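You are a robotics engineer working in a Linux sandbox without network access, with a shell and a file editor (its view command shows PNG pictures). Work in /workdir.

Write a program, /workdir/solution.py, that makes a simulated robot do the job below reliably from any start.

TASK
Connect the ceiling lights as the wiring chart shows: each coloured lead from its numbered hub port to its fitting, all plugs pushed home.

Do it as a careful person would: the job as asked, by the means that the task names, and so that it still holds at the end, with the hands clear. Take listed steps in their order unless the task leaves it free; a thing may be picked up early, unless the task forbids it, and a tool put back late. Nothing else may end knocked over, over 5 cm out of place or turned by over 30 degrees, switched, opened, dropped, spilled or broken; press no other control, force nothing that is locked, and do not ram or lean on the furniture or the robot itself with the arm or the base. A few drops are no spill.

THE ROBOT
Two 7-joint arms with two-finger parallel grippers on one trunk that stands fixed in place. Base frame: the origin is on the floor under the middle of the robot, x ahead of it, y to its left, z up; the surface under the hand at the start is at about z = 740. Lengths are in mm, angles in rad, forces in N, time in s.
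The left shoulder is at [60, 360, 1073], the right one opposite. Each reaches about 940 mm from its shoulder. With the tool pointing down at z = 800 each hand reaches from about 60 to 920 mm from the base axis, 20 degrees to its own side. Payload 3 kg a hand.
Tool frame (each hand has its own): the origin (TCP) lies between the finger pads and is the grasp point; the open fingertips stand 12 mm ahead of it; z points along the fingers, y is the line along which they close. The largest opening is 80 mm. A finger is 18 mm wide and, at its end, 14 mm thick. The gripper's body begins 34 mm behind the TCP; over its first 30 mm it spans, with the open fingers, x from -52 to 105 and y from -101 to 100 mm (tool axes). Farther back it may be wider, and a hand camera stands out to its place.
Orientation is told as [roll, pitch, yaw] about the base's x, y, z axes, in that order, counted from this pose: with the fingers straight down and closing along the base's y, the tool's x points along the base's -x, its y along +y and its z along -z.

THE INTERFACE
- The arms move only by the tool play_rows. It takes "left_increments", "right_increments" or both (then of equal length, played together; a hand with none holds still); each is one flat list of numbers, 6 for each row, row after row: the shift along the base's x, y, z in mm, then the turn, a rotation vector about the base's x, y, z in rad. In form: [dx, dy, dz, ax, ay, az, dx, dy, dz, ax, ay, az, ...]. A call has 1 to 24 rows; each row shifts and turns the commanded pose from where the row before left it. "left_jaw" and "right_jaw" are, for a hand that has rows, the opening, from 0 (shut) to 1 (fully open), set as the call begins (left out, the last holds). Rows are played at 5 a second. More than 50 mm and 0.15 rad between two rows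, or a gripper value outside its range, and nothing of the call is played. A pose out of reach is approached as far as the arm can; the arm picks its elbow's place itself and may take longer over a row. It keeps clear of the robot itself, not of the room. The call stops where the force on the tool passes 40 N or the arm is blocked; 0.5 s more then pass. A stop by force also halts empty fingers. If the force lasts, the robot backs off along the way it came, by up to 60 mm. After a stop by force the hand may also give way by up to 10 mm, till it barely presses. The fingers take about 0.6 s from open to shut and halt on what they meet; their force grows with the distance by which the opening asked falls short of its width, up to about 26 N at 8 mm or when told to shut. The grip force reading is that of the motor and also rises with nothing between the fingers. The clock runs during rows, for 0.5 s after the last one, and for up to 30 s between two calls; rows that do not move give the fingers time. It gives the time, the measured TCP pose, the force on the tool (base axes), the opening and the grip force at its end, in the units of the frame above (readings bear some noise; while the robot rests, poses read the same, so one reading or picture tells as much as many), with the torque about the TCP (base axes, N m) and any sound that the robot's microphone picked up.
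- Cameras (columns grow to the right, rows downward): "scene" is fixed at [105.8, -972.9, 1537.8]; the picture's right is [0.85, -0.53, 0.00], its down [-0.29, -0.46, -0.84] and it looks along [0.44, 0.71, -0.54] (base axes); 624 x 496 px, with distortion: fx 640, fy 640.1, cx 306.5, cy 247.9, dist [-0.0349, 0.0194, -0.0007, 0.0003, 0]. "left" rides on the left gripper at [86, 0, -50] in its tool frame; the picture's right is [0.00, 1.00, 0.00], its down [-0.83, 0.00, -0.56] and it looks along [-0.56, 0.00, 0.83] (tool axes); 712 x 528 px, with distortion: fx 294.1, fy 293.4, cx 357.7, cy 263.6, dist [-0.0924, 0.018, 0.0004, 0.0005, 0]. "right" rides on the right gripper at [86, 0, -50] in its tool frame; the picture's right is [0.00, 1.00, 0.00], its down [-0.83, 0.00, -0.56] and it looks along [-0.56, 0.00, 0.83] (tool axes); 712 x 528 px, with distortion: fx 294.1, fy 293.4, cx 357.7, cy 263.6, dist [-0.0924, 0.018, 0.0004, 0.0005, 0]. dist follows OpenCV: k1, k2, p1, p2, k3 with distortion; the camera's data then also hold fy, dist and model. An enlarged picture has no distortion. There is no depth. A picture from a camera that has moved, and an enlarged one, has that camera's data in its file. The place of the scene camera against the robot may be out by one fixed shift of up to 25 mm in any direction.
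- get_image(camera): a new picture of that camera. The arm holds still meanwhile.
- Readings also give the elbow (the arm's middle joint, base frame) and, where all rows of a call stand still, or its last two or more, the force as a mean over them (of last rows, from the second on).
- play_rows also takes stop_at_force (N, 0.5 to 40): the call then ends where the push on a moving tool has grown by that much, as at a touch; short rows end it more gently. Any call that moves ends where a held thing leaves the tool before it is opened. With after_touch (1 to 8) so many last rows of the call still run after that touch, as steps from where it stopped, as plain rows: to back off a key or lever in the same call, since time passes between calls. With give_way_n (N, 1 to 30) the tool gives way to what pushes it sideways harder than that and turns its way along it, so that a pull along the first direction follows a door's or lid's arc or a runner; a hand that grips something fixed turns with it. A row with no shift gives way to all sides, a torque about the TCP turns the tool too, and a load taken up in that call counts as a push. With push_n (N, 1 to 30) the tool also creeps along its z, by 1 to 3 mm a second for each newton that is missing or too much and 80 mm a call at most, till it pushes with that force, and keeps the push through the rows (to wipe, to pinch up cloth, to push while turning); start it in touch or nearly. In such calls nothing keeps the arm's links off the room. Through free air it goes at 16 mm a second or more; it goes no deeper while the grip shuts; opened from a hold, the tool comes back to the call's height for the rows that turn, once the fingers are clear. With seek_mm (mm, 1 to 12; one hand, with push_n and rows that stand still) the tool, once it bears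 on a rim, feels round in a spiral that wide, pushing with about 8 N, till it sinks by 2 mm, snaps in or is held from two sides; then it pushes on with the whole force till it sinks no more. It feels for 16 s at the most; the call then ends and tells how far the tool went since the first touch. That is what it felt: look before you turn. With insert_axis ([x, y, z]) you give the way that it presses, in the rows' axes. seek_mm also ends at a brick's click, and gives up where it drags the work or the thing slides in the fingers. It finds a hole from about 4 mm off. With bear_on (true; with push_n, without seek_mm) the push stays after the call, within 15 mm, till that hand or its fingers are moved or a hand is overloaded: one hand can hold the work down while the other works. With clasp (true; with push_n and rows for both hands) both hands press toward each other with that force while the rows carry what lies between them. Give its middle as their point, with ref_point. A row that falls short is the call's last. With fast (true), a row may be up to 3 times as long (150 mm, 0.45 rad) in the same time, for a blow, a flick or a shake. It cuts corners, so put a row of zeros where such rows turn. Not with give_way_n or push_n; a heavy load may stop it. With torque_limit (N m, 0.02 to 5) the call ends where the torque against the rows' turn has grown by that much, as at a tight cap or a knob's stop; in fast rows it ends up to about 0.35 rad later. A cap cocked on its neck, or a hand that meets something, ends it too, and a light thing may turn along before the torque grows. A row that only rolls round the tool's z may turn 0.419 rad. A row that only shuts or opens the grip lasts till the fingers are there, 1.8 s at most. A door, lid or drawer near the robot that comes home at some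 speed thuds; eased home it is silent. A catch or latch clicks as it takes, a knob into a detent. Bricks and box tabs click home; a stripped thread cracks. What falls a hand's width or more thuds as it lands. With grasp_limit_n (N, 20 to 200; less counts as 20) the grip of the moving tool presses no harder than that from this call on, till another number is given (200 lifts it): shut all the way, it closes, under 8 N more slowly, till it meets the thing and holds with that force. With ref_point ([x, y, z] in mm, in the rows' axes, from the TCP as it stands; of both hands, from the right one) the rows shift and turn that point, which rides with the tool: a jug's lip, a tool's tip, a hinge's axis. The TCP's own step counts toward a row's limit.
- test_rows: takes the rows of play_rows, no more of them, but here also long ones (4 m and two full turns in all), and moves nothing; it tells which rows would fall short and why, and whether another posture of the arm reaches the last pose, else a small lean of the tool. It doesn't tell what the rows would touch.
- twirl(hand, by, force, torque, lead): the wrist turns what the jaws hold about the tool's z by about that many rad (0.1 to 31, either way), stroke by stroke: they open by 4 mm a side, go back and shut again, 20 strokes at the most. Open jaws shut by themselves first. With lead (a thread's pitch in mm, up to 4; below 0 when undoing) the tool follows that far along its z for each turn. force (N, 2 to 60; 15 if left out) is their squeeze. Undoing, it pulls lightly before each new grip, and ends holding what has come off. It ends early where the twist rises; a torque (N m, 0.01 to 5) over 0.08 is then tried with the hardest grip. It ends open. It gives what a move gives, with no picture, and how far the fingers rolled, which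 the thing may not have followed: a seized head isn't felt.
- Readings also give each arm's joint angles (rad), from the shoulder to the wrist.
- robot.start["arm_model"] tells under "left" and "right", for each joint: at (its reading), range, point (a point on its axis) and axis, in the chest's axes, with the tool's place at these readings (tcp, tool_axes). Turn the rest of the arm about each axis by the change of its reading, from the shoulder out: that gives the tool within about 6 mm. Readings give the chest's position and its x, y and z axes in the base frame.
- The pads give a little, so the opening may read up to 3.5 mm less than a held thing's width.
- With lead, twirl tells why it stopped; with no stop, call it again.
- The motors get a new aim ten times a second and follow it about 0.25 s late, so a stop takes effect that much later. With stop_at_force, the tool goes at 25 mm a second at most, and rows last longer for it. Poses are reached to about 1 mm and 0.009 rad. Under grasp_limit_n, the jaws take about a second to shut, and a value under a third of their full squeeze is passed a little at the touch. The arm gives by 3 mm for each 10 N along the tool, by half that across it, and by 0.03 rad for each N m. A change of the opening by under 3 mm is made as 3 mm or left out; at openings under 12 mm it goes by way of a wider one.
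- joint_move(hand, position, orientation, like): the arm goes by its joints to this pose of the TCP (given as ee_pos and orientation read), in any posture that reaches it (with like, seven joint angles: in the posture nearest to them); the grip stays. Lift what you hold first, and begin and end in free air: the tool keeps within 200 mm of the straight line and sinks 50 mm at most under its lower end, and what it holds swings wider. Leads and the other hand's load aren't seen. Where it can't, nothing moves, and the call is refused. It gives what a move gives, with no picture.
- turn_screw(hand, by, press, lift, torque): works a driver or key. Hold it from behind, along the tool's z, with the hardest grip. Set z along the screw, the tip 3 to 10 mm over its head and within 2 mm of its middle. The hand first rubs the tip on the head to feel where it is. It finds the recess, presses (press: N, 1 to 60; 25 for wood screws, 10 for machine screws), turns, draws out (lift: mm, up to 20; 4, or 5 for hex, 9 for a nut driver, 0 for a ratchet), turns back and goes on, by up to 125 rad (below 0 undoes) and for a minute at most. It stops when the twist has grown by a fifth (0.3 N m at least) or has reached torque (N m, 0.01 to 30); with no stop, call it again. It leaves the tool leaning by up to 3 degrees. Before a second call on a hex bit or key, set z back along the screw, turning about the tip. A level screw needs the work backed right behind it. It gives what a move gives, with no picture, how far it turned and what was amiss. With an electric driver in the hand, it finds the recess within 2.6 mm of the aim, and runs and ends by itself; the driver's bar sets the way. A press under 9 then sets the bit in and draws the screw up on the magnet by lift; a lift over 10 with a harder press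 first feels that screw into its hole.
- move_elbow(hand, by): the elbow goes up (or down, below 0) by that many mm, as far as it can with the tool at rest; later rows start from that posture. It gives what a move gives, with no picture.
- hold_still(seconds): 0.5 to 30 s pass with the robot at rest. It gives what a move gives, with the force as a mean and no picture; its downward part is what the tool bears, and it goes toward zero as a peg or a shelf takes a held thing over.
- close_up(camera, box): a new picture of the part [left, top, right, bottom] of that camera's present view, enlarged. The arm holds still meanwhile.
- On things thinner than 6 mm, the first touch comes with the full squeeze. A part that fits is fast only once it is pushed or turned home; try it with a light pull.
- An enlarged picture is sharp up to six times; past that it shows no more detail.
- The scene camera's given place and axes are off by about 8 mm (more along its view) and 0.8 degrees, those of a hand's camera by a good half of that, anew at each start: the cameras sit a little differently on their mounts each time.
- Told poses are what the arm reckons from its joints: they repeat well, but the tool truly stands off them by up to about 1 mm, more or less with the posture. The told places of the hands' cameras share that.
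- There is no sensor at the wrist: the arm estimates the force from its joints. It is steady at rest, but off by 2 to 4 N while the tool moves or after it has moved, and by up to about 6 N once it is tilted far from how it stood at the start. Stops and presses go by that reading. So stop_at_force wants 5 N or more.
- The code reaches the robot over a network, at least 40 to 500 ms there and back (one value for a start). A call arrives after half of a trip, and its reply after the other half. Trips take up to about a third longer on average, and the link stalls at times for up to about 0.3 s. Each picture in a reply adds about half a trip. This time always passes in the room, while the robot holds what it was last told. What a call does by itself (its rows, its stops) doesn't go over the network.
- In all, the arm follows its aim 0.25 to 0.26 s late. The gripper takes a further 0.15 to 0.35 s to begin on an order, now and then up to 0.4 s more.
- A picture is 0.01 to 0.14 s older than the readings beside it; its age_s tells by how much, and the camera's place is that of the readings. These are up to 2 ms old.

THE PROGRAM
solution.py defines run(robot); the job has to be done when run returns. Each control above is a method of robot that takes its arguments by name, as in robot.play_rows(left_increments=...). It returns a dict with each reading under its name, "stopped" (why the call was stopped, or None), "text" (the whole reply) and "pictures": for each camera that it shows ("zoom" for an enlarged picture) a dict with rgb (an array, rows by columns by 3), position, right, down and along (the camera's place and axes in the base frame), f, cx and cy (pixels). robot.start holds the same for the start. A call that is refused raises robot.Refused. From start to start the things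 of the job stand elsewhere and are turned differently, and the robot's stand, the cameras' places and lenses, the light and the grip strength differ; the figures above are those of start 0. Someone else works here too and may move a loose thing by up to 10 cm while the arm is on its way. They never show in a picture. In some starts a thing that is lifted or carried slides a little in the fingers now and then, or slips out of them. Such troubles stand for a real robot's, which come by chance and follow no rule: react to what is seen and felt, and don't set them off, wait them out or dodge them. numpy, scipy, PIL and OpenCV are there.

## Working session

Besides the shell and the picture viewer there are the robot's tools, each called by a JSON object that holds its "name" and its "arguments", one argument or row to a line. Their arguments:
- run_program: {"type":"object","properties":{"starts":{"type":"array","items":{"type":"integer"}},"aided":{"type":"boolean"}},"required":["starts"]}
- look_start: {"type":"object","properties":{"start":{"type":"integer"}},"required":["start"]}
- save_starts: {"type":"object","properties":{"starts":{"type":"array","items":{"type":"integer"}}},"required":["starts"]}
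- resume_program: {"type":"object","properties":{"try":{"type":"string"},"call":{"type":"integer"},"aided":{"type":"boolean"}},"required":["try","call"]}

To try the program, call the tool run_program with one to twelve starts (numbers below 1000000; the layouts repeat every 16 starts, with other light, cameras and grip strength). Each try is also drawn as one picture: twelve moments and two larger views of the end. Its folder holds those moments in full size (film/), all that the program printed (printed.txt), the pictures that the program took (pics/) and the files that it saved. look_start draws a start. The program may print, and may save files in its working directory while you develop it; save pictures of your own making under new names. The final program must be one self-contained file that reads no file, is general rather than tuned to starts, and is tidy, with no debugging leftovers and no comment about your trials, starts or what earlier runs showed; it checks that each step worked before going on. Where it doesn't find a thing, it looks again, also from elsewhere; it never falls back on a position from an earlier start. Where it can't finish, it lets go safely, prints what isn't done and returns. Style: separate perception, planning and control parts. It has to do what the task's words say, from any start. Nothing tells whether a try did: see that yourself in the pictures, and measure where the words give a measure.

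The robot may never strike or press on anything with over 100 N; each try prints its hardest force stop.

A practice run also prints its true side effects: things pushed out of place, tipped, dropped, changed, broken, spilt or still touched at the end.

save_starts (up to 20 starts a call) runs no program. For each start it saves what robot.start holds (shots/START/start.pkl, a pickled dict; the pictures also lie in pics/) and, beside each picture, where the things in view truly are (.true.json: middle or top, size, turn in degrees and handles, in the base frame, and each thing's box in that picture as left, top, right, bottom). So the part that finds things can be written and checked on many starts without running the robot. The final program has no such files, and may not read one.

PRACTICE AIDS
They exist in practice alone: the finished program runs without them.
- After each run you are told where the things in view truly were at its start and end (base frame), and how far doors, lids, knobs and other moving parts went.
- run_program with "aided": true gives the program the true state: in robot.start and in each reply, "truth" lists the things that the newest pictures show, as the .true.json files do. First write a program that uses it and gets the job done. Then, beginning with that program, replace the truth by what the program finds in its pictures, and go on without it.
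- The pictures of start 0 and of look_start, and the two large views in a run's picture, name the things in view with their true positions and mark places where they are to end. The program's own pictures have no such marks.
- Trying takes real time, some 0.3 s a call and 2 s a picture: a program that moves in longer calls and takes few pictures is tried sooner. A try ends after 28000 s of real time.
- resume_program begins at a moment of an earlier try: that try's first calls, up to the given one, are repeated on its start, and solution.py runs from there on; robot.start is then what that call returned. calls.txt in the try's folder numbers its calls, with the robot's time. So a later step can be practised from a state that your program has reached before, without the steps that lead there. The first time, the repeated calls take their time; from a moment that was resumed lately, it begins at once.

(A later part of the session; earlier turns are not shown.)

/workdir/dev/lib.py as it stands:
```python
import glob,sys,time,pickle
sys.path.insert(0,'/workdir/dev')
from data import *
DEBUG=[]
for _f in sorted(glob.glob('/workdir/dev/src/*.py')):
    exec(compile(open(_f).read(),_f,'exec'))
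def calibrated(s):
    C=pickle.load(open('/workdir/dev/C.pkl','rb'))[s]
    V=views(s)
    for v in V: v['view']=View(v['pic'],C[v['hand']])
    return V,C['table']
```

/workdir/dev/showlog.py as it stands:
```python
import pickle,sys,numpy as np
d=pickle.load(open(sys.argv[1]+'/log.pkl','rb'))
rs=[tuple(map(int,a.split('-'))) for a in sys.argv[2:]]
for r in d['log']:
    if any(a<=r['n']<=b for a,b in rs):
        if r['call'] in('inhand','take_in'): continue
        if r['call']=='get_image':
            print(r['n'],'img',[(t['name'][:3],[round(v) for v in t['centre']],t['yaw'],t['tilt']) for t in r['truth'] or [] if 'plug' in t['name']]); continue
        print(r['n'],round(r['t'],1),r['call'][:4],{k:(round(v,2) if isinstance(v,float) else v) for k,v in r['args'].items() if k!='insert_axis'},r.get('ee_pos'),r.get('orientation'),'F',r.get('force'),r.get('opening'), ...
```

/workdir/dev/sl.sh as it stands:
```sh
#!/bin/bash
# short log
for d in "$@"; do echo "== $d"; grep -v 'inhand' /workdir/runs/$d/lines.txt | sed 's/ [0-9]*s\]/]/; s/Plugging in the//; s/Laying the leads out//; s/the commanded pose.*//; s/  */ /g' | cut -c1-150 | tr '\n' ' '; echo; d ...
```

{"name": "run_program", "arguments": {
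  "starts": [105,97,100,102,103,106,107,108],
  "aided": false
}}

```text
start 105: the program ran to its end; ended at 951 s after 450 calls; force stops 0; side effects: none; picture: runs/036_start105/film.png
truly, at the start (base frame, mm): white lead middle [660.0, -302.0, 744.0]; white plug middle [668.0, -144.0, 749.0], turned 21.0 degrees; white plug middle [614.0, -165.0, 749.0], turned 21.0 degrees; red lead middle [846.0, -401.0, 744.0]; red plug middle [726.0, -308.0, 749.0], turned 77.0 degrees; red plug middle [716.0, -365.0, 749.0], turned 79.0 degrees; blue lead middle [795.0, 373.0, 744.0]; blue plug middle [674.0, 417.0, 749.0], turned 55.0 degrees; blue plug middle [640.0, 370.0, 749.0], turned 55.0 degrees; black lead middle [621.0, 253.0, 744.0]; black plug middle [669.0, 107.0, 749.0], turned -151.0 degrees; black plug middle [720.0, 135.0, 749.0], turned -151.0 degrees
truly, at the end (base frame, mm): white lead middle [617.0, 160.0, 754.0]; white plug middle [761.0, 78.0, 770.0], turned -91.0 degrees; white plug middle [761.0, 182.0, 771.0], turned -90.0 degrees; red lead middle [635.0, 175.0, 756.0]; red plug middle [761.0, 26.0, 770.0], turned -90.0 degrees; red plug middle [761.0, 297.0, 770.0], turned -89.0 degrees; blue lead middle [632.0, -176.0, 758.0]; blue plug middle [761.0, -296.0, 770.0], turned -91.0 degrees; blue plug middle [761.0, -26.0, 770.0], turned -90.0 degrees; black lead middle [612.0, -122.0, 753.0]; black plug middle [761.0, -182.0, 770.0], turned -90.0 degrees; black plug middle [761.0, -78.0, 770.0], turned -90.0 degrees
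cpu 147 seated 8 troubles 3

start 97: the program ran to its end; ended at 916 s after 416 calls; force stops 0; side effects: none; picture: runs/036_start97/film.png
truly, at the start (base frame, mm): white lead middle [677.0, -289.0, 744.0]; white plug middle [694.0, -136.0, 749.0], turned 31.0 degrees; white plug middle [645.0, -166.0, 749.0], turned 32.0 degrees; red lead middle [843.0, -299.0, 785.0]; red plug middle [716.0, -315.0, 749.0], turned 109.0 degrees; red plug middle [735.0, -369.0, 749.0], turned 109.0 degrees; blue lead middle [842.0, 385.0, 744.0]; blue plug middle [716.0, 363.0, 749.0], turned 89.0 degrees; blue plug middle [715.0, 305.0, 749.0], turned 89.0 degrees; black lead middle [705.0, 142.0, 744.0]; black plug middle [678.0, -10.0, 749.0], turned -179.0 degrees; black plug middle [736.0, -9.0, 749.0], turned -179.0 degrees
truly, at the end (base frame, mm): white lead middle [625.0, 174.0, 755.0]; white plug middle [761.0, 78.0, 770.0], turned -90.0 degrees; white plug middle [761.0, 182.0, 770.0], turned -90.0 degrees; red lead middle [641.0, 159.0, 778.0]; red plug middle [761.0, 26.0, 769.0], turned -90.0 degrees; red plug middle [761.0, 297.0, 770.0], turned -90.0 degrees; blue lead middle [641.0, -168.0, 757.0]; blue plug middle [761.0, -297.0, 770.0], turned -90.0 degrees; blue plug middle [761.0, -26.0, 770.0], turned -91.0 degrees; black lead middle [614.0, -150.0, 754.0]; black plug middle [761.0, -182.0, 770.0], turned -90.0 degrees; black plug middle [761.0, -78.0, 770.0], turned -90.0 degrees
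cpu 144 seated 8 troubles 0

start 100: the program ran to its end; ended at 1149 s after 534 calls; force stops 1, the hardest at 40 N; side effects: none; picture: runs/036_start100/film.png
truly, at the start (base frame, mm): white lead middle [733.0, -232.0, 744.0]; white plug middle [721.0, -75.0, 749.0], turned 24.0 degrees; white plug middle [668.0, -99.0, 749.0], turned 24.0 degrees; red lead middle [786.0, -589.0, 744.0]; red plug middle [684.0, -474.0, 749.0], turned 52.0 degrees; red plug middle [649.0, -520.0, 749.0], turned 52.0 degrees; blue lead middle [843.0, 335.0, 744.0]; blue plug middle [731.0, 436.0, 749.0], turned 54.0 degrees; blue plug middle [697.0, 389.0, 749.0], turned 54.0 degrees; black lead middle [679.0, 218.0, 744.0]; black plug middle [681.0, 64.0, 749.0], turned -168.0 degrees; black plug middle [738.0, 76.0, 749.0], turned -168.0 degrees
truly, at the end (base frame, mm): white lead middle [612.0, 87.0, 754.0]; white plug middle [761.0, 28.0, 770.0], turned -90.0 degrees; white plug middle [761.0, 132.0, 770.0], turned -90.0 degrees; red lead middle [626.0, 113.0, 758.0]; red plug middle [761.0, -24.0, 770.0], turned -90.0 degrees; red plug middle [761.0, 247.0, 770.0], turned -90.0 degrees; blue lead middle [665.0, -179.0, 783.0]; blue plug middle [542.0, -150.0, 767.0], turned 165.0 degrees; blue plug middle [762.0, -76.0, 770.0], turned -90.0 degrees; black lead middle [612.0, -176.0, 754.0]; black plug middle [761.0, -232.0, 770.0], turned -91.0 degrees; black plug middle [761.0, -128.0, 770.0], turned -90.0 degrees
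cpu 179 seated 7 troubles 17

start 102: the program ran to its end; ended at 762 s after 378 calls; force stops 0; side effects: none; picture: runs/036_start102/film.png
truly, at the start (base frame, mm): white lead middle [648.0, -290.0, 744.0]; white plug middle [675.0, -139.0, 749.0], turned 1.0 degrees; white plug middle [617.0, -139.0, 749.0], turned 1.0 degrees; red lead middle [795.0, -510.0, 744.0]; red plug middle [653.0, -453.0, 749.0], turned 79.0 degrees; red plug middle [641.0, -510.0, 749.0], turned 79.0 degrees; blue lead middle [754.0, 327.0, 744.0]; blue plug middle [621.0, 364.0, 749.0], turned 67.0 degrees; blue plug middle [598.0, 311.0, 749.0], turned 67.0 degrees; black lead middle [596.0, 133.0, 744.0]; black plug middle [639.0, -15.0, 749.0], turned -153.0 degrees; black plug middle [691.0, 11.0, 749.0], turned -153.0 degrees
truly, at the end (base frame, mm): white lead middle [612.0, 71.0, 753.0]; white plug middle [761.0, 28.0, 770.0], turned -90.0 degrees; white plug middle [761.0, 132.0, 770.0], turned -89.0 degrees; red lead middle [626.0, 113.0, 757.0]; red plug middle [761.0, -24.0, 770.0], turned -90.0 degrees; red plug middle [761.0, 247.0, 770.0], turned -90.0 degrees; blue lead middle [630.0, -223.0, 757.0]; blue plug middle [761.0, -346.0, 770.0], turned -91.0 degrees; blue plug middle [761.0, -76.0, 770.0], turned -90.0 degrees; black lead middle [612.0, -172.0, 753.0]; black plug middle [761.0, -232.0, 770.0], turned -90.0 degrees; black plug middle [761.0, -128.0, 770.0], turned -90.0 degrees
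cpu 124 seated 8 troubles 0

start 103: the program ran to its end; ended at 875 s after 412 calls; force stops 0; side effects: none; picture: runs/036_start103/film.png
truly, at the start (base frame, mm): white lead middle [618.0, -297.0, 744.0]; white plug middle [667.0, -151.0, 749.0], turned -8.0 degrees; white plug middle [610.0, -143.0, 749.0], turned -8.0 degrees; red lead middle [780.0, -379.0, 744.0]; red plug middle [716.0, -250.0, 749.0], turned 85.0 degrees; red plug middle [711.0, -308.0, 749.0], turned 85.0 degrees; blue lead middle [783.0, 407.0, 744.0]; blue plug middle [644.0, 471.0, 749.0], turned 75.0 degrees; blue plug middle [629.0, 415.0, 749.0], turned 75.0 degrees; black lead middle [712.0, 164.0, 744.0]; black plug middle [639.0, 29.0, 749.0], turned 162.0 degrees; black plug middle [694.0, 11.0, 749.0], turned 162.0 degrees
truly, at the end (base frame, mm): white lead middle [611.0, 129.0, 755.0]; white plug middle [761.0, 78.0, 770.0], turned -91.0 degrees; white plug middle [761.0, 182.0, 770.0], turned -89.0 degrees; red lead middle [707.0, 140.0, 762.0]; red plug middle [761.0, 26.0, 770.0], turned -91.0 degrees; red plug middle [761.0, 296.0, 770.0], turned -87.0 degrees; blue lead middle [626.0, -163.0, 757.0]; blue plug middle [761.0, -297.0, 770.0], turned -90.0 degrees; blue plug middle [761.0, -26.0, 770.0], turned -89.0 degrees; black lead middle [612.0, -122.0, 753.0]; black plug middle [761.0, -182.0, 770.0], turned -90.0 degrees; black plug middle [761.0, -78.0, 770.0], turned -90.0 degrees
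cpu 147 seated 8 troubles 0

start 106: the program ran to its end; ended at 935 s after 453 calls; force stops 0; side effects: none; picture: runs/036_start106/film.png
truly, at the start (base frame, mm): white lead middle [667.0, -258.0, 744.0]; white plug middle [727.0, -114.0, 749.0], turned -7.0 degrees; white plug middle [670.0, -107.0, 749.0], turned -7.0 degrees; red lead middle [798.0, -471.0, 744.0]; red plug middle [675.0, -380.0, 749.0], turned 64.0 degrees; red plug middle [650.0, -432.0, 749.0], turned 64.0 degrees; blue lead middle [799.0, 382.0, 745.0]; blue plug middle [711.0, 316.0, 749.0], turned 97.0 degrees; blue plug middle [718.0, 258.0, 749.0], turned 97.0 degrees; black lead middle [663.0, 251.0, 744.0]; black plug middle [611.0, 134.0, 749.0], turned 141.0 degrees; black plug middle [656.0, 97.0, 749.0], turned 141.0 degrees
truly, at the end (base frame, mm): white lead middle [612.0, 132.0, 754.0]; white plug middle [761.0, 78.0, 770.0], turned -90.0 degrees; white plug middle [761.0, 182.0, 770.0], turned -90.0 degrees; red lead middle [626.0, 163.0, 758.0]; red plug middle [761.0, 26.0, 770.0], turned -90.0 degrees; red plug middle [761.0, 297.0, 770.0], turned -90.0 degrees; blue lead middle [644.0, -185.0, 757.0]; blue plug middle [761.0, -297.0, 770.0], turned -90.0 degrees; blue plug middle [761.0, -27.0, 770.0], turned -88.0 degrees; black lead middle [628.0, -178.0, 755.0]; black plug middle [761.0, -182.0, 770.0], turned -90.0 degrees; black plug middle [761.0, -78.0, 770.0], turned -90.0 degrees
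cpu 149 seated 8 troubles 1

start 107: the program ran to its end; ended at 900 s after 417 calls; force stops 0; side effects: none; picture: runs/036_start107/film.png
truly, at the start (base frame, mm): white lead middle [708.0, -300.0, 744.0]; white plug middle [664.0, -152.0, 749.0], turned 27.0 degrees; white plug middle [613.0, -179.0, 749.0], turned 27.0 degrees; red lead middle [744.0, -567.0, 744.0]; red plug middle [626.0, -468.0, 749.0], turned 61.0 degrees; red plug middle [597.0, -518.0, 749.0], turned 61.0 degrees; blue lead middle [837.0, 400.0, 744.0]; blue plug middle [684.0, 401.0, 749.0], turned 100.0 degrees; blue plug middle [694.0, 344.0, 749.0], turned 100.0 degrees; black lead middle [687.0, 241.0, 744.0]; black plug middle [685.0, 107.0, 749.0], turned 169.0 degrees; black plug middle [742.0, 96.0, 749.0], turned 169.0 degrees; wiring chart middle [971.0, 24.0, 873.0], turned -90.0 degrees
truly, at the end (base frame, mm): white lead middle [612.0, 71.0, 753.0]; white plug middle [761.0, 28.0, 770.0], turned -90.0 degrees; white plug middle [761.0, 132.0, 770.0], turned -90.0 degrees; red lead middle [626.0, 114.0, 757.0]; red plug middle [761.0, -24.0, 770.0], turned -91.0 degrees; red plug middle [761.0, 247.0, 770.0], turned -90.0 degrees; blue lead middle [627.0, -212.0, 757.0]; blue plug middle [761.0, -347.0, 770.0], turned -90.0 degrees; blue plug middle [761.0, -76.0, 770.0], turned -90.0 degrees; black lead middle [618.0, -209.0, 754.0]; black plug middle [761.0, -232.0, 770.0], turned -90.0 degrees; black plug middle [761.0, -128.0, 770.0], turned -90.0 degrees
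cpu 132 seated 8 troubles 2

start 108: the program ran to its end; ended at 903 s after 393 calls; force stops 0; side effects: none; picture: runs/036_start108/film.png
truly, at the start (base frame, mm): white lead middle [608.0, -251.0, 744.0]; white plug middle [707.0, -133.0, 749.0], turned -29.0 degrees; white plug middle [656.0, -104.0, 749.0], turned -29.0 degrees; red lead middle [797.0, -463.0, 744.0]; red plug middle [643.0, -465.0, 749.0], turned 102.0 degrees; red plug middle [655.0, -522.0, 749.0], turned 102.0 degrees; blue lead middle [743.0, 339.0, 744.0]; blue plug middle [596.0, 373.0, 749.0], turned 83.0 degrees; blue plug middle [590.0, 315.0, 749.0], turned 83.0 degrees; black lead middle [627.0, 185.0, 744.0]; black plug middle [691.0, 45.0, 749.0], turned -145.0 degrees; black plug middle [738.0, 78.0, 749.0], turned -145.0 degrees
truly, at the end (base frame, mm): white lead middle [612.0, 71.0, 754.0]; white plug middle [761.0, 28.0, 770.0], turned -90.0 degrees; white plug middle [761.0, 132.0, 771.0], turned -90.0 degrees; red lead middle [626.0, 113.0, 757.0]; red plug middle [761.0, -24.0, 770.0], turned -91.0 degrees; red plug middle [761.0, 247.0, 769.0], turned -90.0 degrees; blue lead middle [627.0, -216.0, 757.0]; blue plug middle [761.0, -347.0, 770.0], turned -90.0 degrees; blue plug middle [761.0, -76.0, 770.0], turned -90.0 degrees; black lead middle [612.0, -172.0, 753.0]; black plug middle [761.0, -232.0, 769.0], turned -90.0 degrees; black plug middle [761.0, -128.0, 770.0], turned -90.0 degrees
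cpu 130 seated 8 troubles 0
```

```bash
cd /workdir; dev/sl.sh 036_start100 | cut -c1-6500; for s in 105 106 107; do grep ": " runs/036_start$s/lines.txt | cut -c1-200; grep -h "REACH\|UNWIND\|PRESS" runs/036_start$s/lines.txt; done
```

```text
== 036_start100
[36] slide black [680.4, 69.9, 769.7, 0.0, 0.0] [-37. 3.] [45] slide black [737.6, 81.8, 772.7, -3.1, -0.6] [-62. -6.] [56] carry black x2 [664.2, 73.6, 755.7, 1.6, -0.0] [ -20. -316.] [74] slide white [670.5, -104.2, 769.7, 0.0, 0.0] [-18. 6.] [83] slide white [729.6, -78.1, 769.7, 0.0, 0.0] [-41. -3.] [93] carry white x2 [668.0, -90.0, 757.5, -4.2, -0.2] [-21. 233.] [116] slide red [650.3, -529.1, 769.7, -0.5, 0.0] [17. 21.] [128] slide blue [699.2, 380.0, 769.7, -0.5, 0.0] [16. 22.] [137] carry blue x2 [728.5, 418.6, 755.7, -0.7, -0.0] [ -84. -551.] [156] carry red x2 [680.5, -491.0, 755.7, 2.4, 0.0] [-36. 524.] [174] slide blue [648.4, -152.8, 769.7, 0.0, 0.0] [ -0. -26.] [183] insert blue the presence sensor [639.6, -170.8, 758.4, 3.1, -0.4] [ 105. -176.] [196] gap 5.7 st -1.9 snap [203] insert blue port 3 [656.3, -123.5, 758.4, 3.8, -0.4] [89. 48.] [216] gap 7.3 st -2.2 snap [223] slide red [644.8, 53.4, 769.7, 0.0, 0.0] [-0. 26.] [233] insert red the exit sign [636.3, 70.2, 758.4, -3.1, -0.4] [109. 176.] [247] gap 9.7 sk 3.1 st 1.8 NOSNAP [253] gap 9.4 sk -2.4 snap [259] insert red port 2 [659.0, 25.9, 758.4, 2.3, -0.4] [ 86. -50.] [273] gap 5.7 st -2.0 snap [280] slide white [646.2, 121.9, 769.7, 0.0, 0.0] [ 0. -26.] [290] insert white port 1 [638.9, 103.8, 758.4, -3.2, -0.4] [106. -76.] [303] gap 2.8 st -2.9 snap [310] insert white the white downlight [679.9, 180.3, 758.4, -2.7, -0.4] [ 65. -48.] [323] gap 3.1 st -2.5 snap [331] slide black [646.2, -222.6, 769.7, 0.0, 0.0] [ 1. 26.] [340] slide black [644.7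, -263.7, 769.7, 0.0, 0.0] [ -0. -26.] [349] insert black port 4 [637.6, -227.7, 758.4, 3.1, -0.4] [107. 100.] [362] gap 6.5 st -1.3 snap [369] insert black the black downlight [652.8, -305.5, 758.4, 2.6, -0.4] [92. 74.] [382] gap 10.3 sk -1.2 snap [388] check the presence sensor -1.0 [390] check the black downlight -1.2 [392] check port 4 -2.0 [394] check port 3 4.3 [394] PRESS 4.3 [408] check port 2 -0.9 [410] check port 1 -0.8 [413] check the white downlight -1.0 [415] check the exit sign -1.3 [417] check the exit sign -1.4 [419] check the white downlight -1.5 [421] check port 1 -1.4 [423] check port 2 -1.2 [426] check port 3 -0.9 [428] check port 4 -1.2 [430] check the black downlight -2.0 [436] check the presence sensor None [444] carry blue x1 [541.1, -167.6, 755.7, 2.7, 0.0] [ 103. -182.] [448] blue lead: the plug is no longer where it was [451] carry blue x1 [550.4, -151.1, 755.7, 2.1, 0.0] [ 94. -199.] [454] blue lead: the plug is no longer where it was [458] carry blue x1 [554.1, -157.6, 753.7, 2.4, 0.0] [ 90. -192.] [462] blue lead: the plug is no longer where it was [465] carry blue x1 [548.4, -158.8, 767.5, 2.5, 0.0] [ 100. -191.] [472] blue lead: the fingers closed to 18 mm [475] slide blue none [475] blue lead: neither arm can make the move [478] slide blue none [478] blue lead: neither arm can make the move [481] slide blue none [481] blue lead: neither arm can make the move [484] slide blue none [484] blue lead: neither arm can make the move [487] slide blue none [487] blue lead: neither arm can make the move [490] slide blue none [490] blue lead: neither arm can make the move [493] slide blue none [493] blue lead: neither arm can make the move [496] slide blue none [496] blue lead: neither arm can make the move [499] slide blue none [499] blue lead: neither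 arm can make the move [502] slide blue none [502] blue lead: neither arm can make the move [505] slide blue none [505] blue lead: neither arm can make the move [508] slide blue none [508] blue lead: neither arm can make the move [515] check the presence sensor None [517] check the black downlight -1.6 [519] check port 4 -1.9 [521] check port 3 -1.0 [523] check port 2 -1.1 [525] check port 1 -0.4 [528] check the white downlight -0.8 [530] check the exit sign -1.3 [534] Not connected: the blue lead to the presence sensor [534]  
[135 290s] Laying out the red lead: the right arm cannot get there
[202 449s] Plugging in the red lead: the left arm was stopped in row 6 (left hand): the held thing left the tool; the commanded pose is now the measured one
[353 786s] Plugging in the white lead: the plug has tipped too far in the fingers
[135 290s]    REACH row 4 (row 4 joint 6 at its end (1 is at the shoulder); short by 1.0 mm and 0.087 rad)
[137 292s] UNWIND
[406 864s] Plugging in the black lead: the plug did not go home
[308 695s] Plugging in the black lead: the right arm was stopped in row 3 (right hand): the held thing left the tool; the commanded pose is now the measured one
[369 817s] Plugging in the white lead: the plug has tipped too far in the fingers
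```

View /workdir/runs/036_start100/film.png

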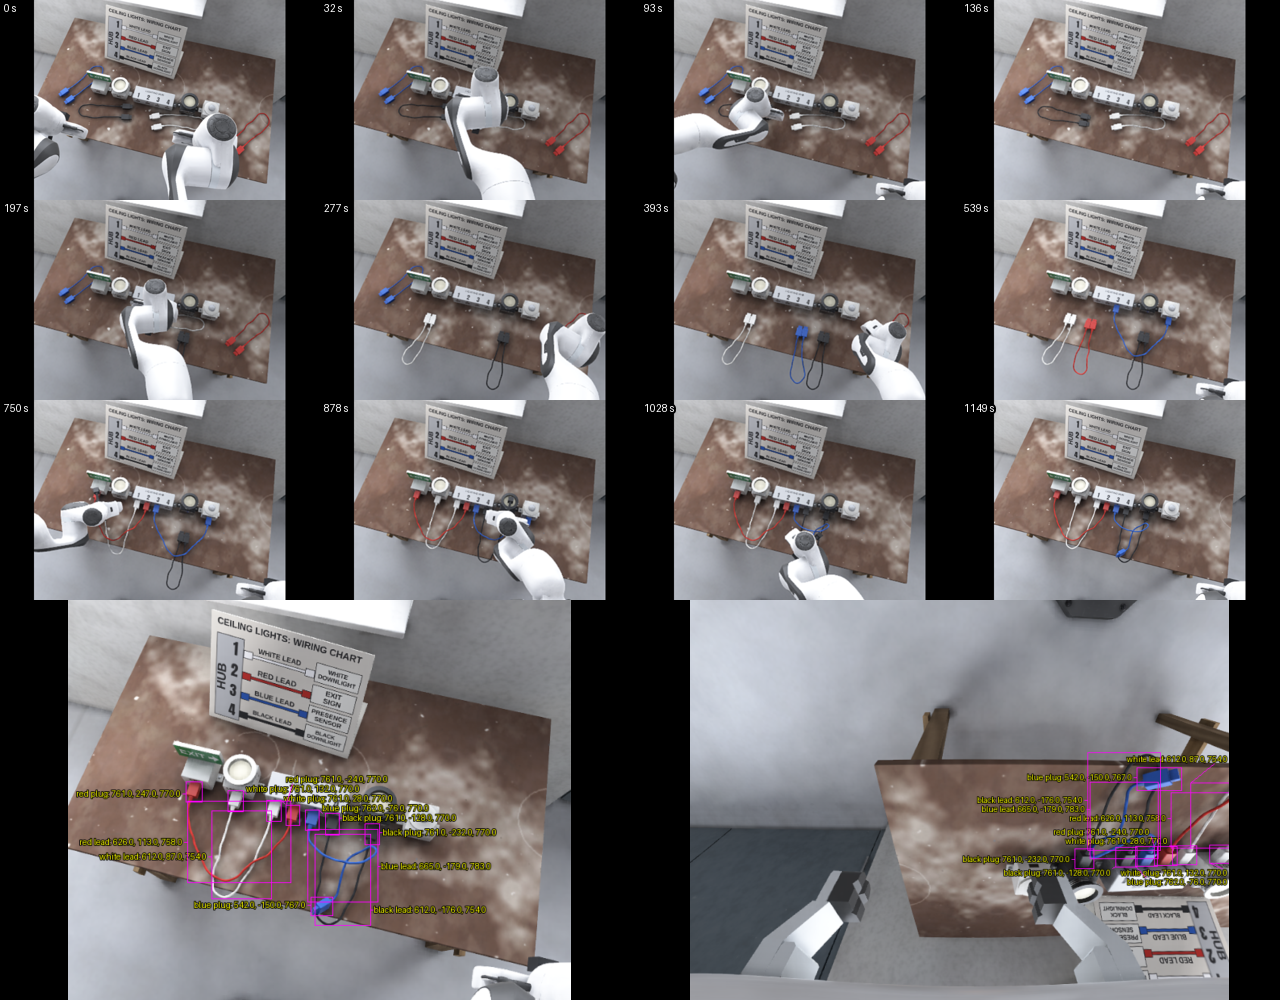

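```bash
cd /workdir; python dev/showlog.py runs/036_start100 393-437 | cut -c1-230 | grep -v "^[0-9]* img"; cd dev; python shots.py ../runs/036_start100 388-436
```

```text
393 895.5 play {'right_jaw': 1.0} [715.1, -75.9, 894.6] [0.002, 0.102, -0.007] F [-0.1, 0.4, 1.1] 79.7 0.1   
395 895.5 test {} None None F None None None   
396 901.0 play {'right_jaw': 1.0} [735.5, -75.5, 882.4] [0.003, 0.382, 2.52] F [-0.3, 2.1, 3.0] 79.7 0.1   
397 902.9 play {'right_jaw': 1.0} [740.3, -75.9, 855.0] [-0.002, 0.45, -3.131] F [3.1, 3.1, 1.5] 79.7 0.0   
398 904.7 play {'right_jaw': np.float64(0.49)} [741.3, -76.0, 818.1] [-0.002, 0.449, 3.14] F [2.1, 2.8, 2.4] 38.4 0.0   
399 907.5 play {'stop_at_force': 9} [741.2, -74.9, 780.4] [-0.002, 0.449, 3.14] F [1.4, 1.8, 2.0] 38.4 0.1   
400 908.9 play {'right_jaw': 0.0} [741.1, -75.1, 780.2] [0.007, 0.45, 3.136] F [0.9, 2.0, 1.1] 27.2 28.8   
401 911.6 play {'push_n': 25} [742.0, -75.1, 779.6] [0.01, 0.44, 3.138] F [-26.4, -5.2, 5.7] 27.5 29.1   
402 914.4 play {'right_jaw': 0.45} [742.0, -75.2, 779.6] [0.01, 0.44, 3.14] F [1.6, 1.6, 1.1] 36.2 0.0   
403 916.0 play {} [745.6, -75.4, 824.9] [-0.009, 0.452, 3.131] F [1.6, 0.8, 1.9] 36.2 0.1   
404 917.0 play {} [737.0, -75.7, 824.9] [0.005, 0.44, 3.138] F [3.5, 1.6, 2.3] 36.2 0.0   
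405 918.2 play {} [737.7, -75.1, 879.9] [-0.005, 0.438, 3.135] F [2.3, 3.5, 0.8] 36.2 0.2   
406 923.0 play {'right_jaw': 1.0} [719.6, -35.4, 891.6] [0.002, 0.166, 0.625] F [0.9, 0.7, 0.3] 79.7 0.1   
407 924.9 play {'right_jaw': 1.0} [714.9, -25.2, 894.3] [0.002, 0.099, 0.0] F [1.0, -0.9, -0.2] 79.7 0.0   
409 926.8 play {'right_jaw': 1.0} [714.4, 27.4, 895.1] [0.002, 0.101, 0.002] F [2.2, 0.0, -0.1] 79.7 0.0   
411 931.1 play {'right_jaw': 1.0} [450.1, -520.1, 1048.9] [-0.005, 0.0, -0.002] F [0.5, 1.4, 0.5] 79.7 0.2   
412 934.6 play {'left_jaw': 1.0} [715.6, 132.0, 893.8] [0.002, 0.105, -0.003] F [-1.3, -1.1, -0.2] 80.0 0.1   
414 936.8 play {'left_jaw': 1.0} [715.3, 246.5, 895.1] [-0.005, 0.093, 0.004] F [-2.7, -1.2, -1.6] 80.0 0.1   
416 938.4 play {'left_jaw': 1.0} [715.6, 246.1, 894.9] [0.002, 0.103, -0.005] F [-1.2, -2.4, -0.7] 80.0 0.0   
418 940.5 play {'left_jaw': 1.0} [714.9, 131.3, 894.8] [0.003, 0.105, -0.004] F [-0.3, -0.6, -0.7] 80.0 0.1   
420 942.6 play {'left_jaw': 1.0} [715.3, 28.1, 894.7] [-0.003, 0.098, 0.007] F [-0.5, -1.7, -1.9] 80.0 0.1   
422 944.4 play {'left_jaw': 1.0} [715.0, -23.8, 894.3] [0.005, 0.1, 0.002] F [0.1, -0.8, -1.7] 80.0 0.0   
424 948.6 play {'left_jaw': 1.0} [450.4, 519.3, 1050.2] [-0.005, 0.0, -0.007] F [-1.1, -0.1, -2.8] 80.0 0.0   
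425 952.0 play {'right_jaw': 1.0} [715.6, -75.3, 894.1] [0.002, 0.103, 0.0] F [0.1, 0.6, 0.5] 79.7 0.0   
427 953.8 play {'right_jaw': 1.0} [715.2, -127.8, 895.0] [0.004, 0.101, -0.002] F [0.4, 0.7, -0.9] 79.7 0.0   
429 955.8 play {'right_jaw': 1.0} [715.5, -231.7, 894.3] [-0.003, 0.098, 0.002] F [-0.7, 0.1, 1.8] 79.7 0.0   
431 958.0 play {'right_jaw': 1.0} [714.4, -346.2, 894.9] [0.002, 0.101, 0.004] F [0.0, 1.5, -1.3] 79.7 0.1   
433 960.6 play {'right_jaw': 1.0} [720.2, -359.3, 895.4] [-0.002, 0.096, 0.696] F [0.8, 1.5, 1.6] 79.7 0.0   
435 964.2 play {'right_jaw': 1.0} [719.9, -334.3, 893.5] [0.0, 0.103, -0.702] F [1.9, -0.1, 0.5] 79.7 0.2   
437 967.0 play {'right_jaw': 1.0} [739.9, -76.0, 894.4] [0.0, 0.105, 0.002] F [0.7, 1.3, 0.5] 79.7 0.0   
```

View /workdir/v/m.png

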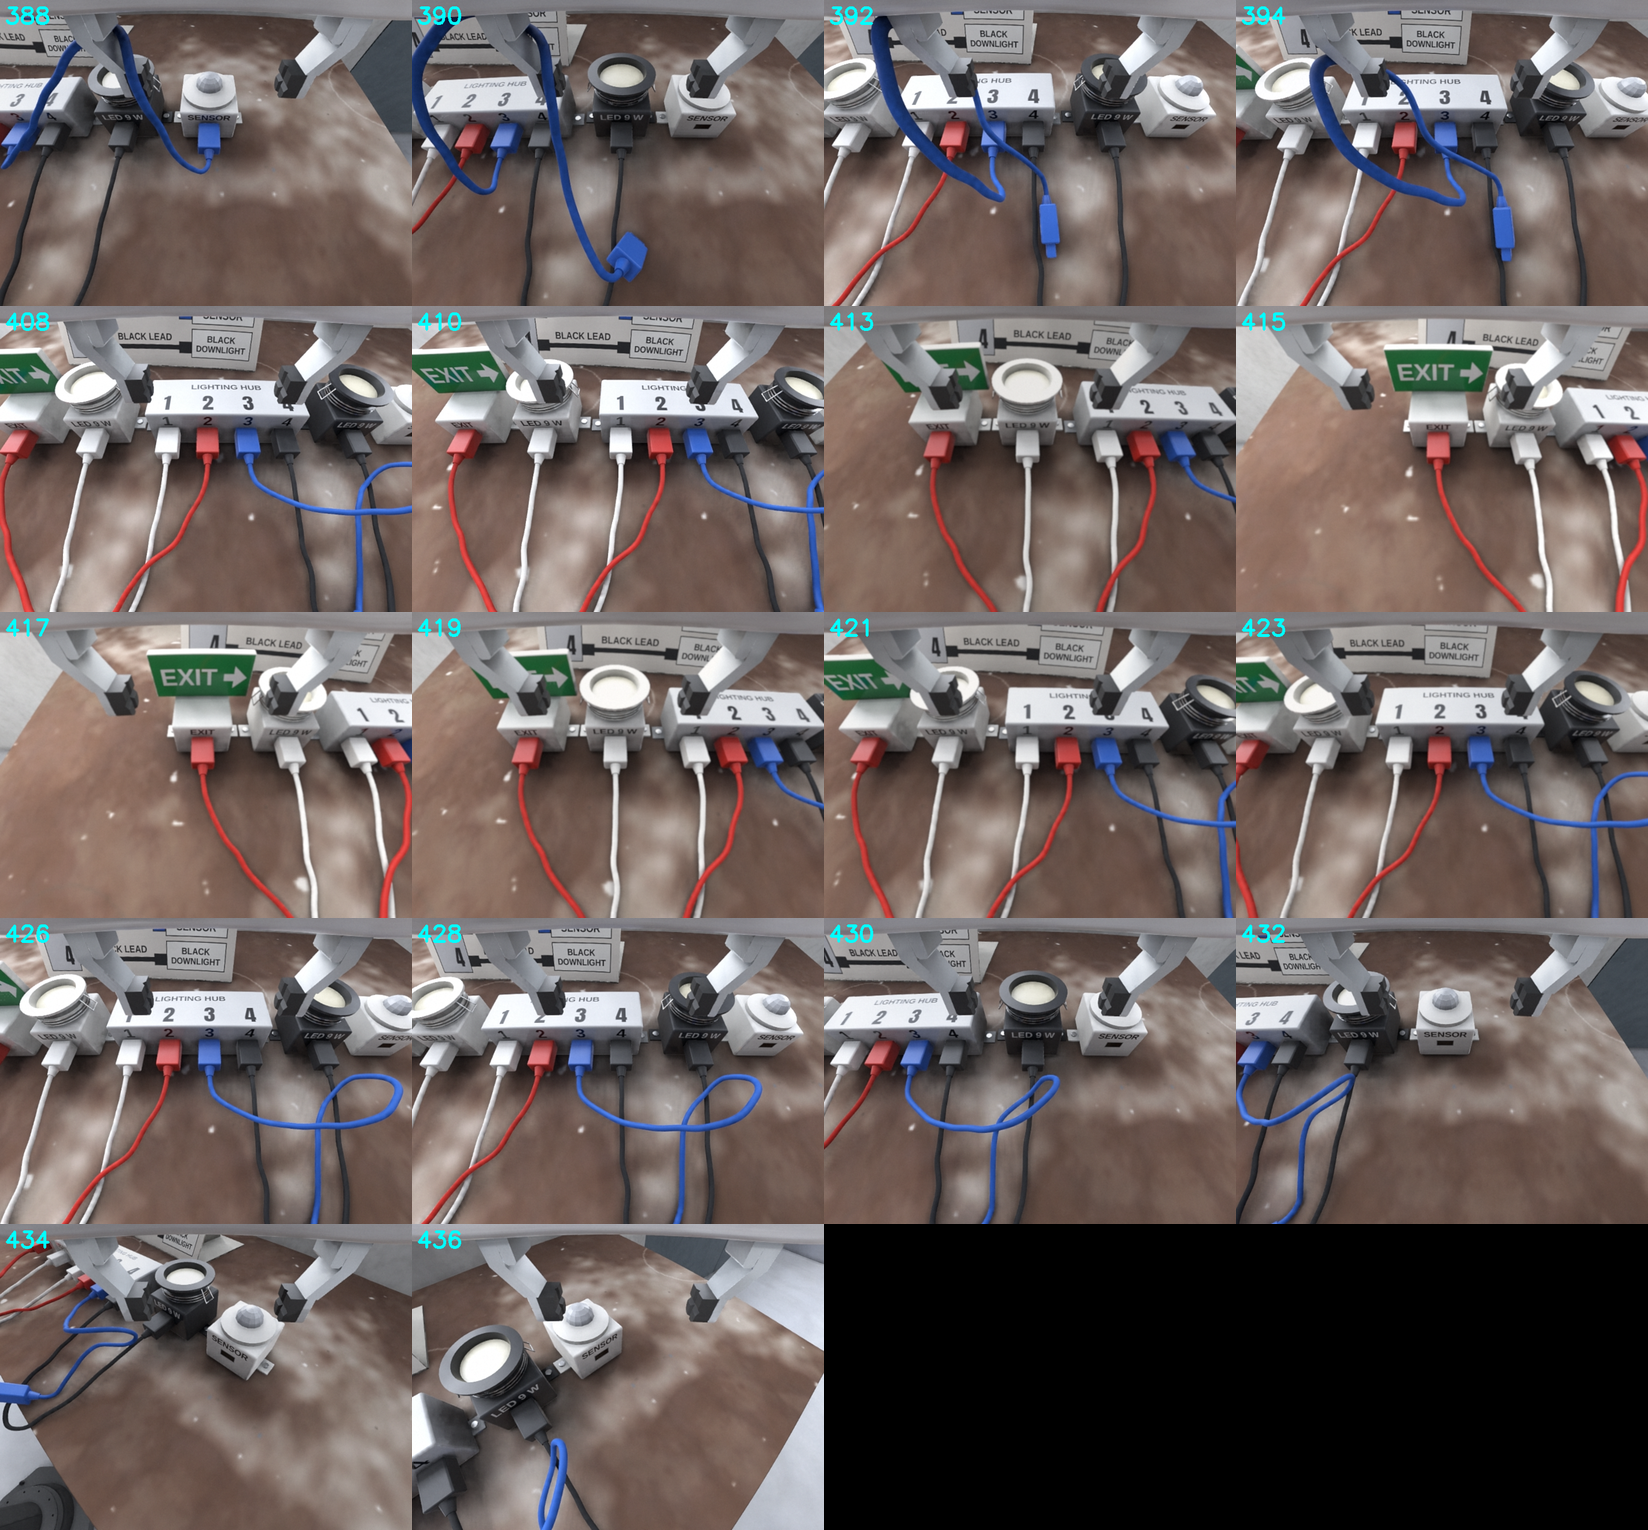

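```bash
cd /workdir; python dev/showlog.py runs/036_start100 362-392 | cut -c1-200 | grep -v "^[0-9]* img"; cd dev; python shots.py ../runs/036_start100 329-388
```

```text
362 836.1 play {'push_n': 25} [746.4, -126.9, 778.8] [0.003, 0.441, -3.142] F [-24.5, -3.6, 5.1] 27.2 29.1  snap 
363 839.0 play {'right_jaw': 0.45} [746.3, -126.9, 778.8] [0.003, 0.441, -3.14] F [0.2, 0.7, 1.4] 36.2 0.1   
364 840.5 play {} [749.9, -127.7, 824.3] [0.002, 0.45, -3.14] F [1.5, 3.0, 0.2] 36.2 0.1   
365 841.5 play {} [741.6, -126.9, 823.8] [-0.005, 0.44, 3.14] F [1.6, 3.2, 1.0] 36.2 0.1   
366 842.6 play {} [741.4, -126.6, 879.6] [0.005, 0.44, -3.14] F [2.2, 2.7, 3.0] 36.2 0.0   
367 847.3 play {'right_jaw': 1.0} [652.9, -250.5, 891.5] [0.0, 0.171, 0.62] F [2.0, 2.5, 1.6] 80.0 0.0   
368 849.3 play {'right_jaw': 1.0} [631.2, -281.8, 895.1] [0.0, 0.096, -0.005] F [1.2, 0.9, -0.7] 80.0 0.0   
370 849.3 test {} None None F None None None   
371 857.3 play {'right_jaw': 1.0} [651.3, -303.1, 880.5] [-0.004, 0.436, 2.508] F [1.5, 2.1, 2.2] 80.0 0.1   
372 858.6 play {'right_jaw': 1.0} [652.5, -304.9, 833.7] [-0.002, 0.452, 2.635] F [0.6, 1.0, 2.2] 80.0 0.0   
374 861.1 play {'right_jaw': np.float64(0.49)} [653.1, -303.9, 796.6] [-0.004, 0.452, 2.616] F [0.2, 1.6, 1.9] 38.7 0.0   
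375 863.9 play {'stop_at_force': 9} [653.1, -304.0, 758.6] [-0.004, 0.452, 2.618] F [1.0, 2.0, 2.1] 38.7 0.1   
376 865.2 play {'right_jaw': 0.0} [653.3, -303.9, 758.5] [0.004, 0.445, 2.62] F [0.5, 1.8, 1.9] 27.5 28.6   
377 866.8 play {} [652.9, -304.1, 810.3] [-0.002, 0.449, 2.618] F [0.2, 1.5, 0.1] 27.5 28.5   
378 869.3 play {} [700.5, -231.3, 780.8] [0.002, 0.456, -3.138] F [-0.3, 1.6, 2.3] 27.5 29.4   
380 871.8 play {} [725.0, -232.8, 780.5] [-0.005, 0.445, 3.14] F [-1.6, 1.1, 1.2] 27.5 28.7   
381 874.0 play {'stop_at_force': 6} [734.8, -231.6, 779.7] [0.004, 0.447, -3.14] F [-1.8, 0.3, 0.2] 27.5 29.2 stopped in row 8 (right hand): the force on the tool changed by as much as was asked; the 
382 878.0 play {'push_n': 20, 'seek_mm': 5} [746.3, -231.6, 780.0] [0.002, 0.433, -3.135] F [-1.8, 1.7, 0.8] 27.5 29.0 stopped in row 10 (right hand): it sank and bears again, or is held from two side
383 880.0 play {'right_jaw': 0.45} [746.1, -231.8, 780.1] [0.002, 0.433, -3.136] F [-1.4, 1.8, 1.2] 36.5 0.2   
384 881.5 play {} [740.7, -232.8, 824.3] [0.0, 0.433, -3.14] F [0.5, 0.0, -1.7] 36.8 1.0   
385 882.7 play {} [741.4, -232.7, 878.4] [-0.001, 0.431, -3.14] F [0.7, 1.6, -2.8] 36.8 1.2   
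386 887.4 play {'right_jaw': 1.0} [719.6, -323.7, 893.8] [-0.004, 0.164, 0.634] F [1.2, 1.9, -0.9] 79.7 0.0   
387 889.4 play {'right_jaw': 1.0} [714.1, -346.3, 897.5] [-0.007, 0.098, 0.007] F [0.0, 2.8, -2.8] 80.0 0.5   
389 891.5 play {'right_jaw': 1.0} [715.5, -231.6, 895.2] [0.004, 0.1, 0.002] F [2.5, 1.1, 1.2] 79.7 0.0  pop 
391 893.6 play {'right_jaw': 1.0} [714.6, -127.9, 894.2] [0.004, 0.1, 0.002] F [0.4, -0.2, 1.4] 79.7 0.0   
```

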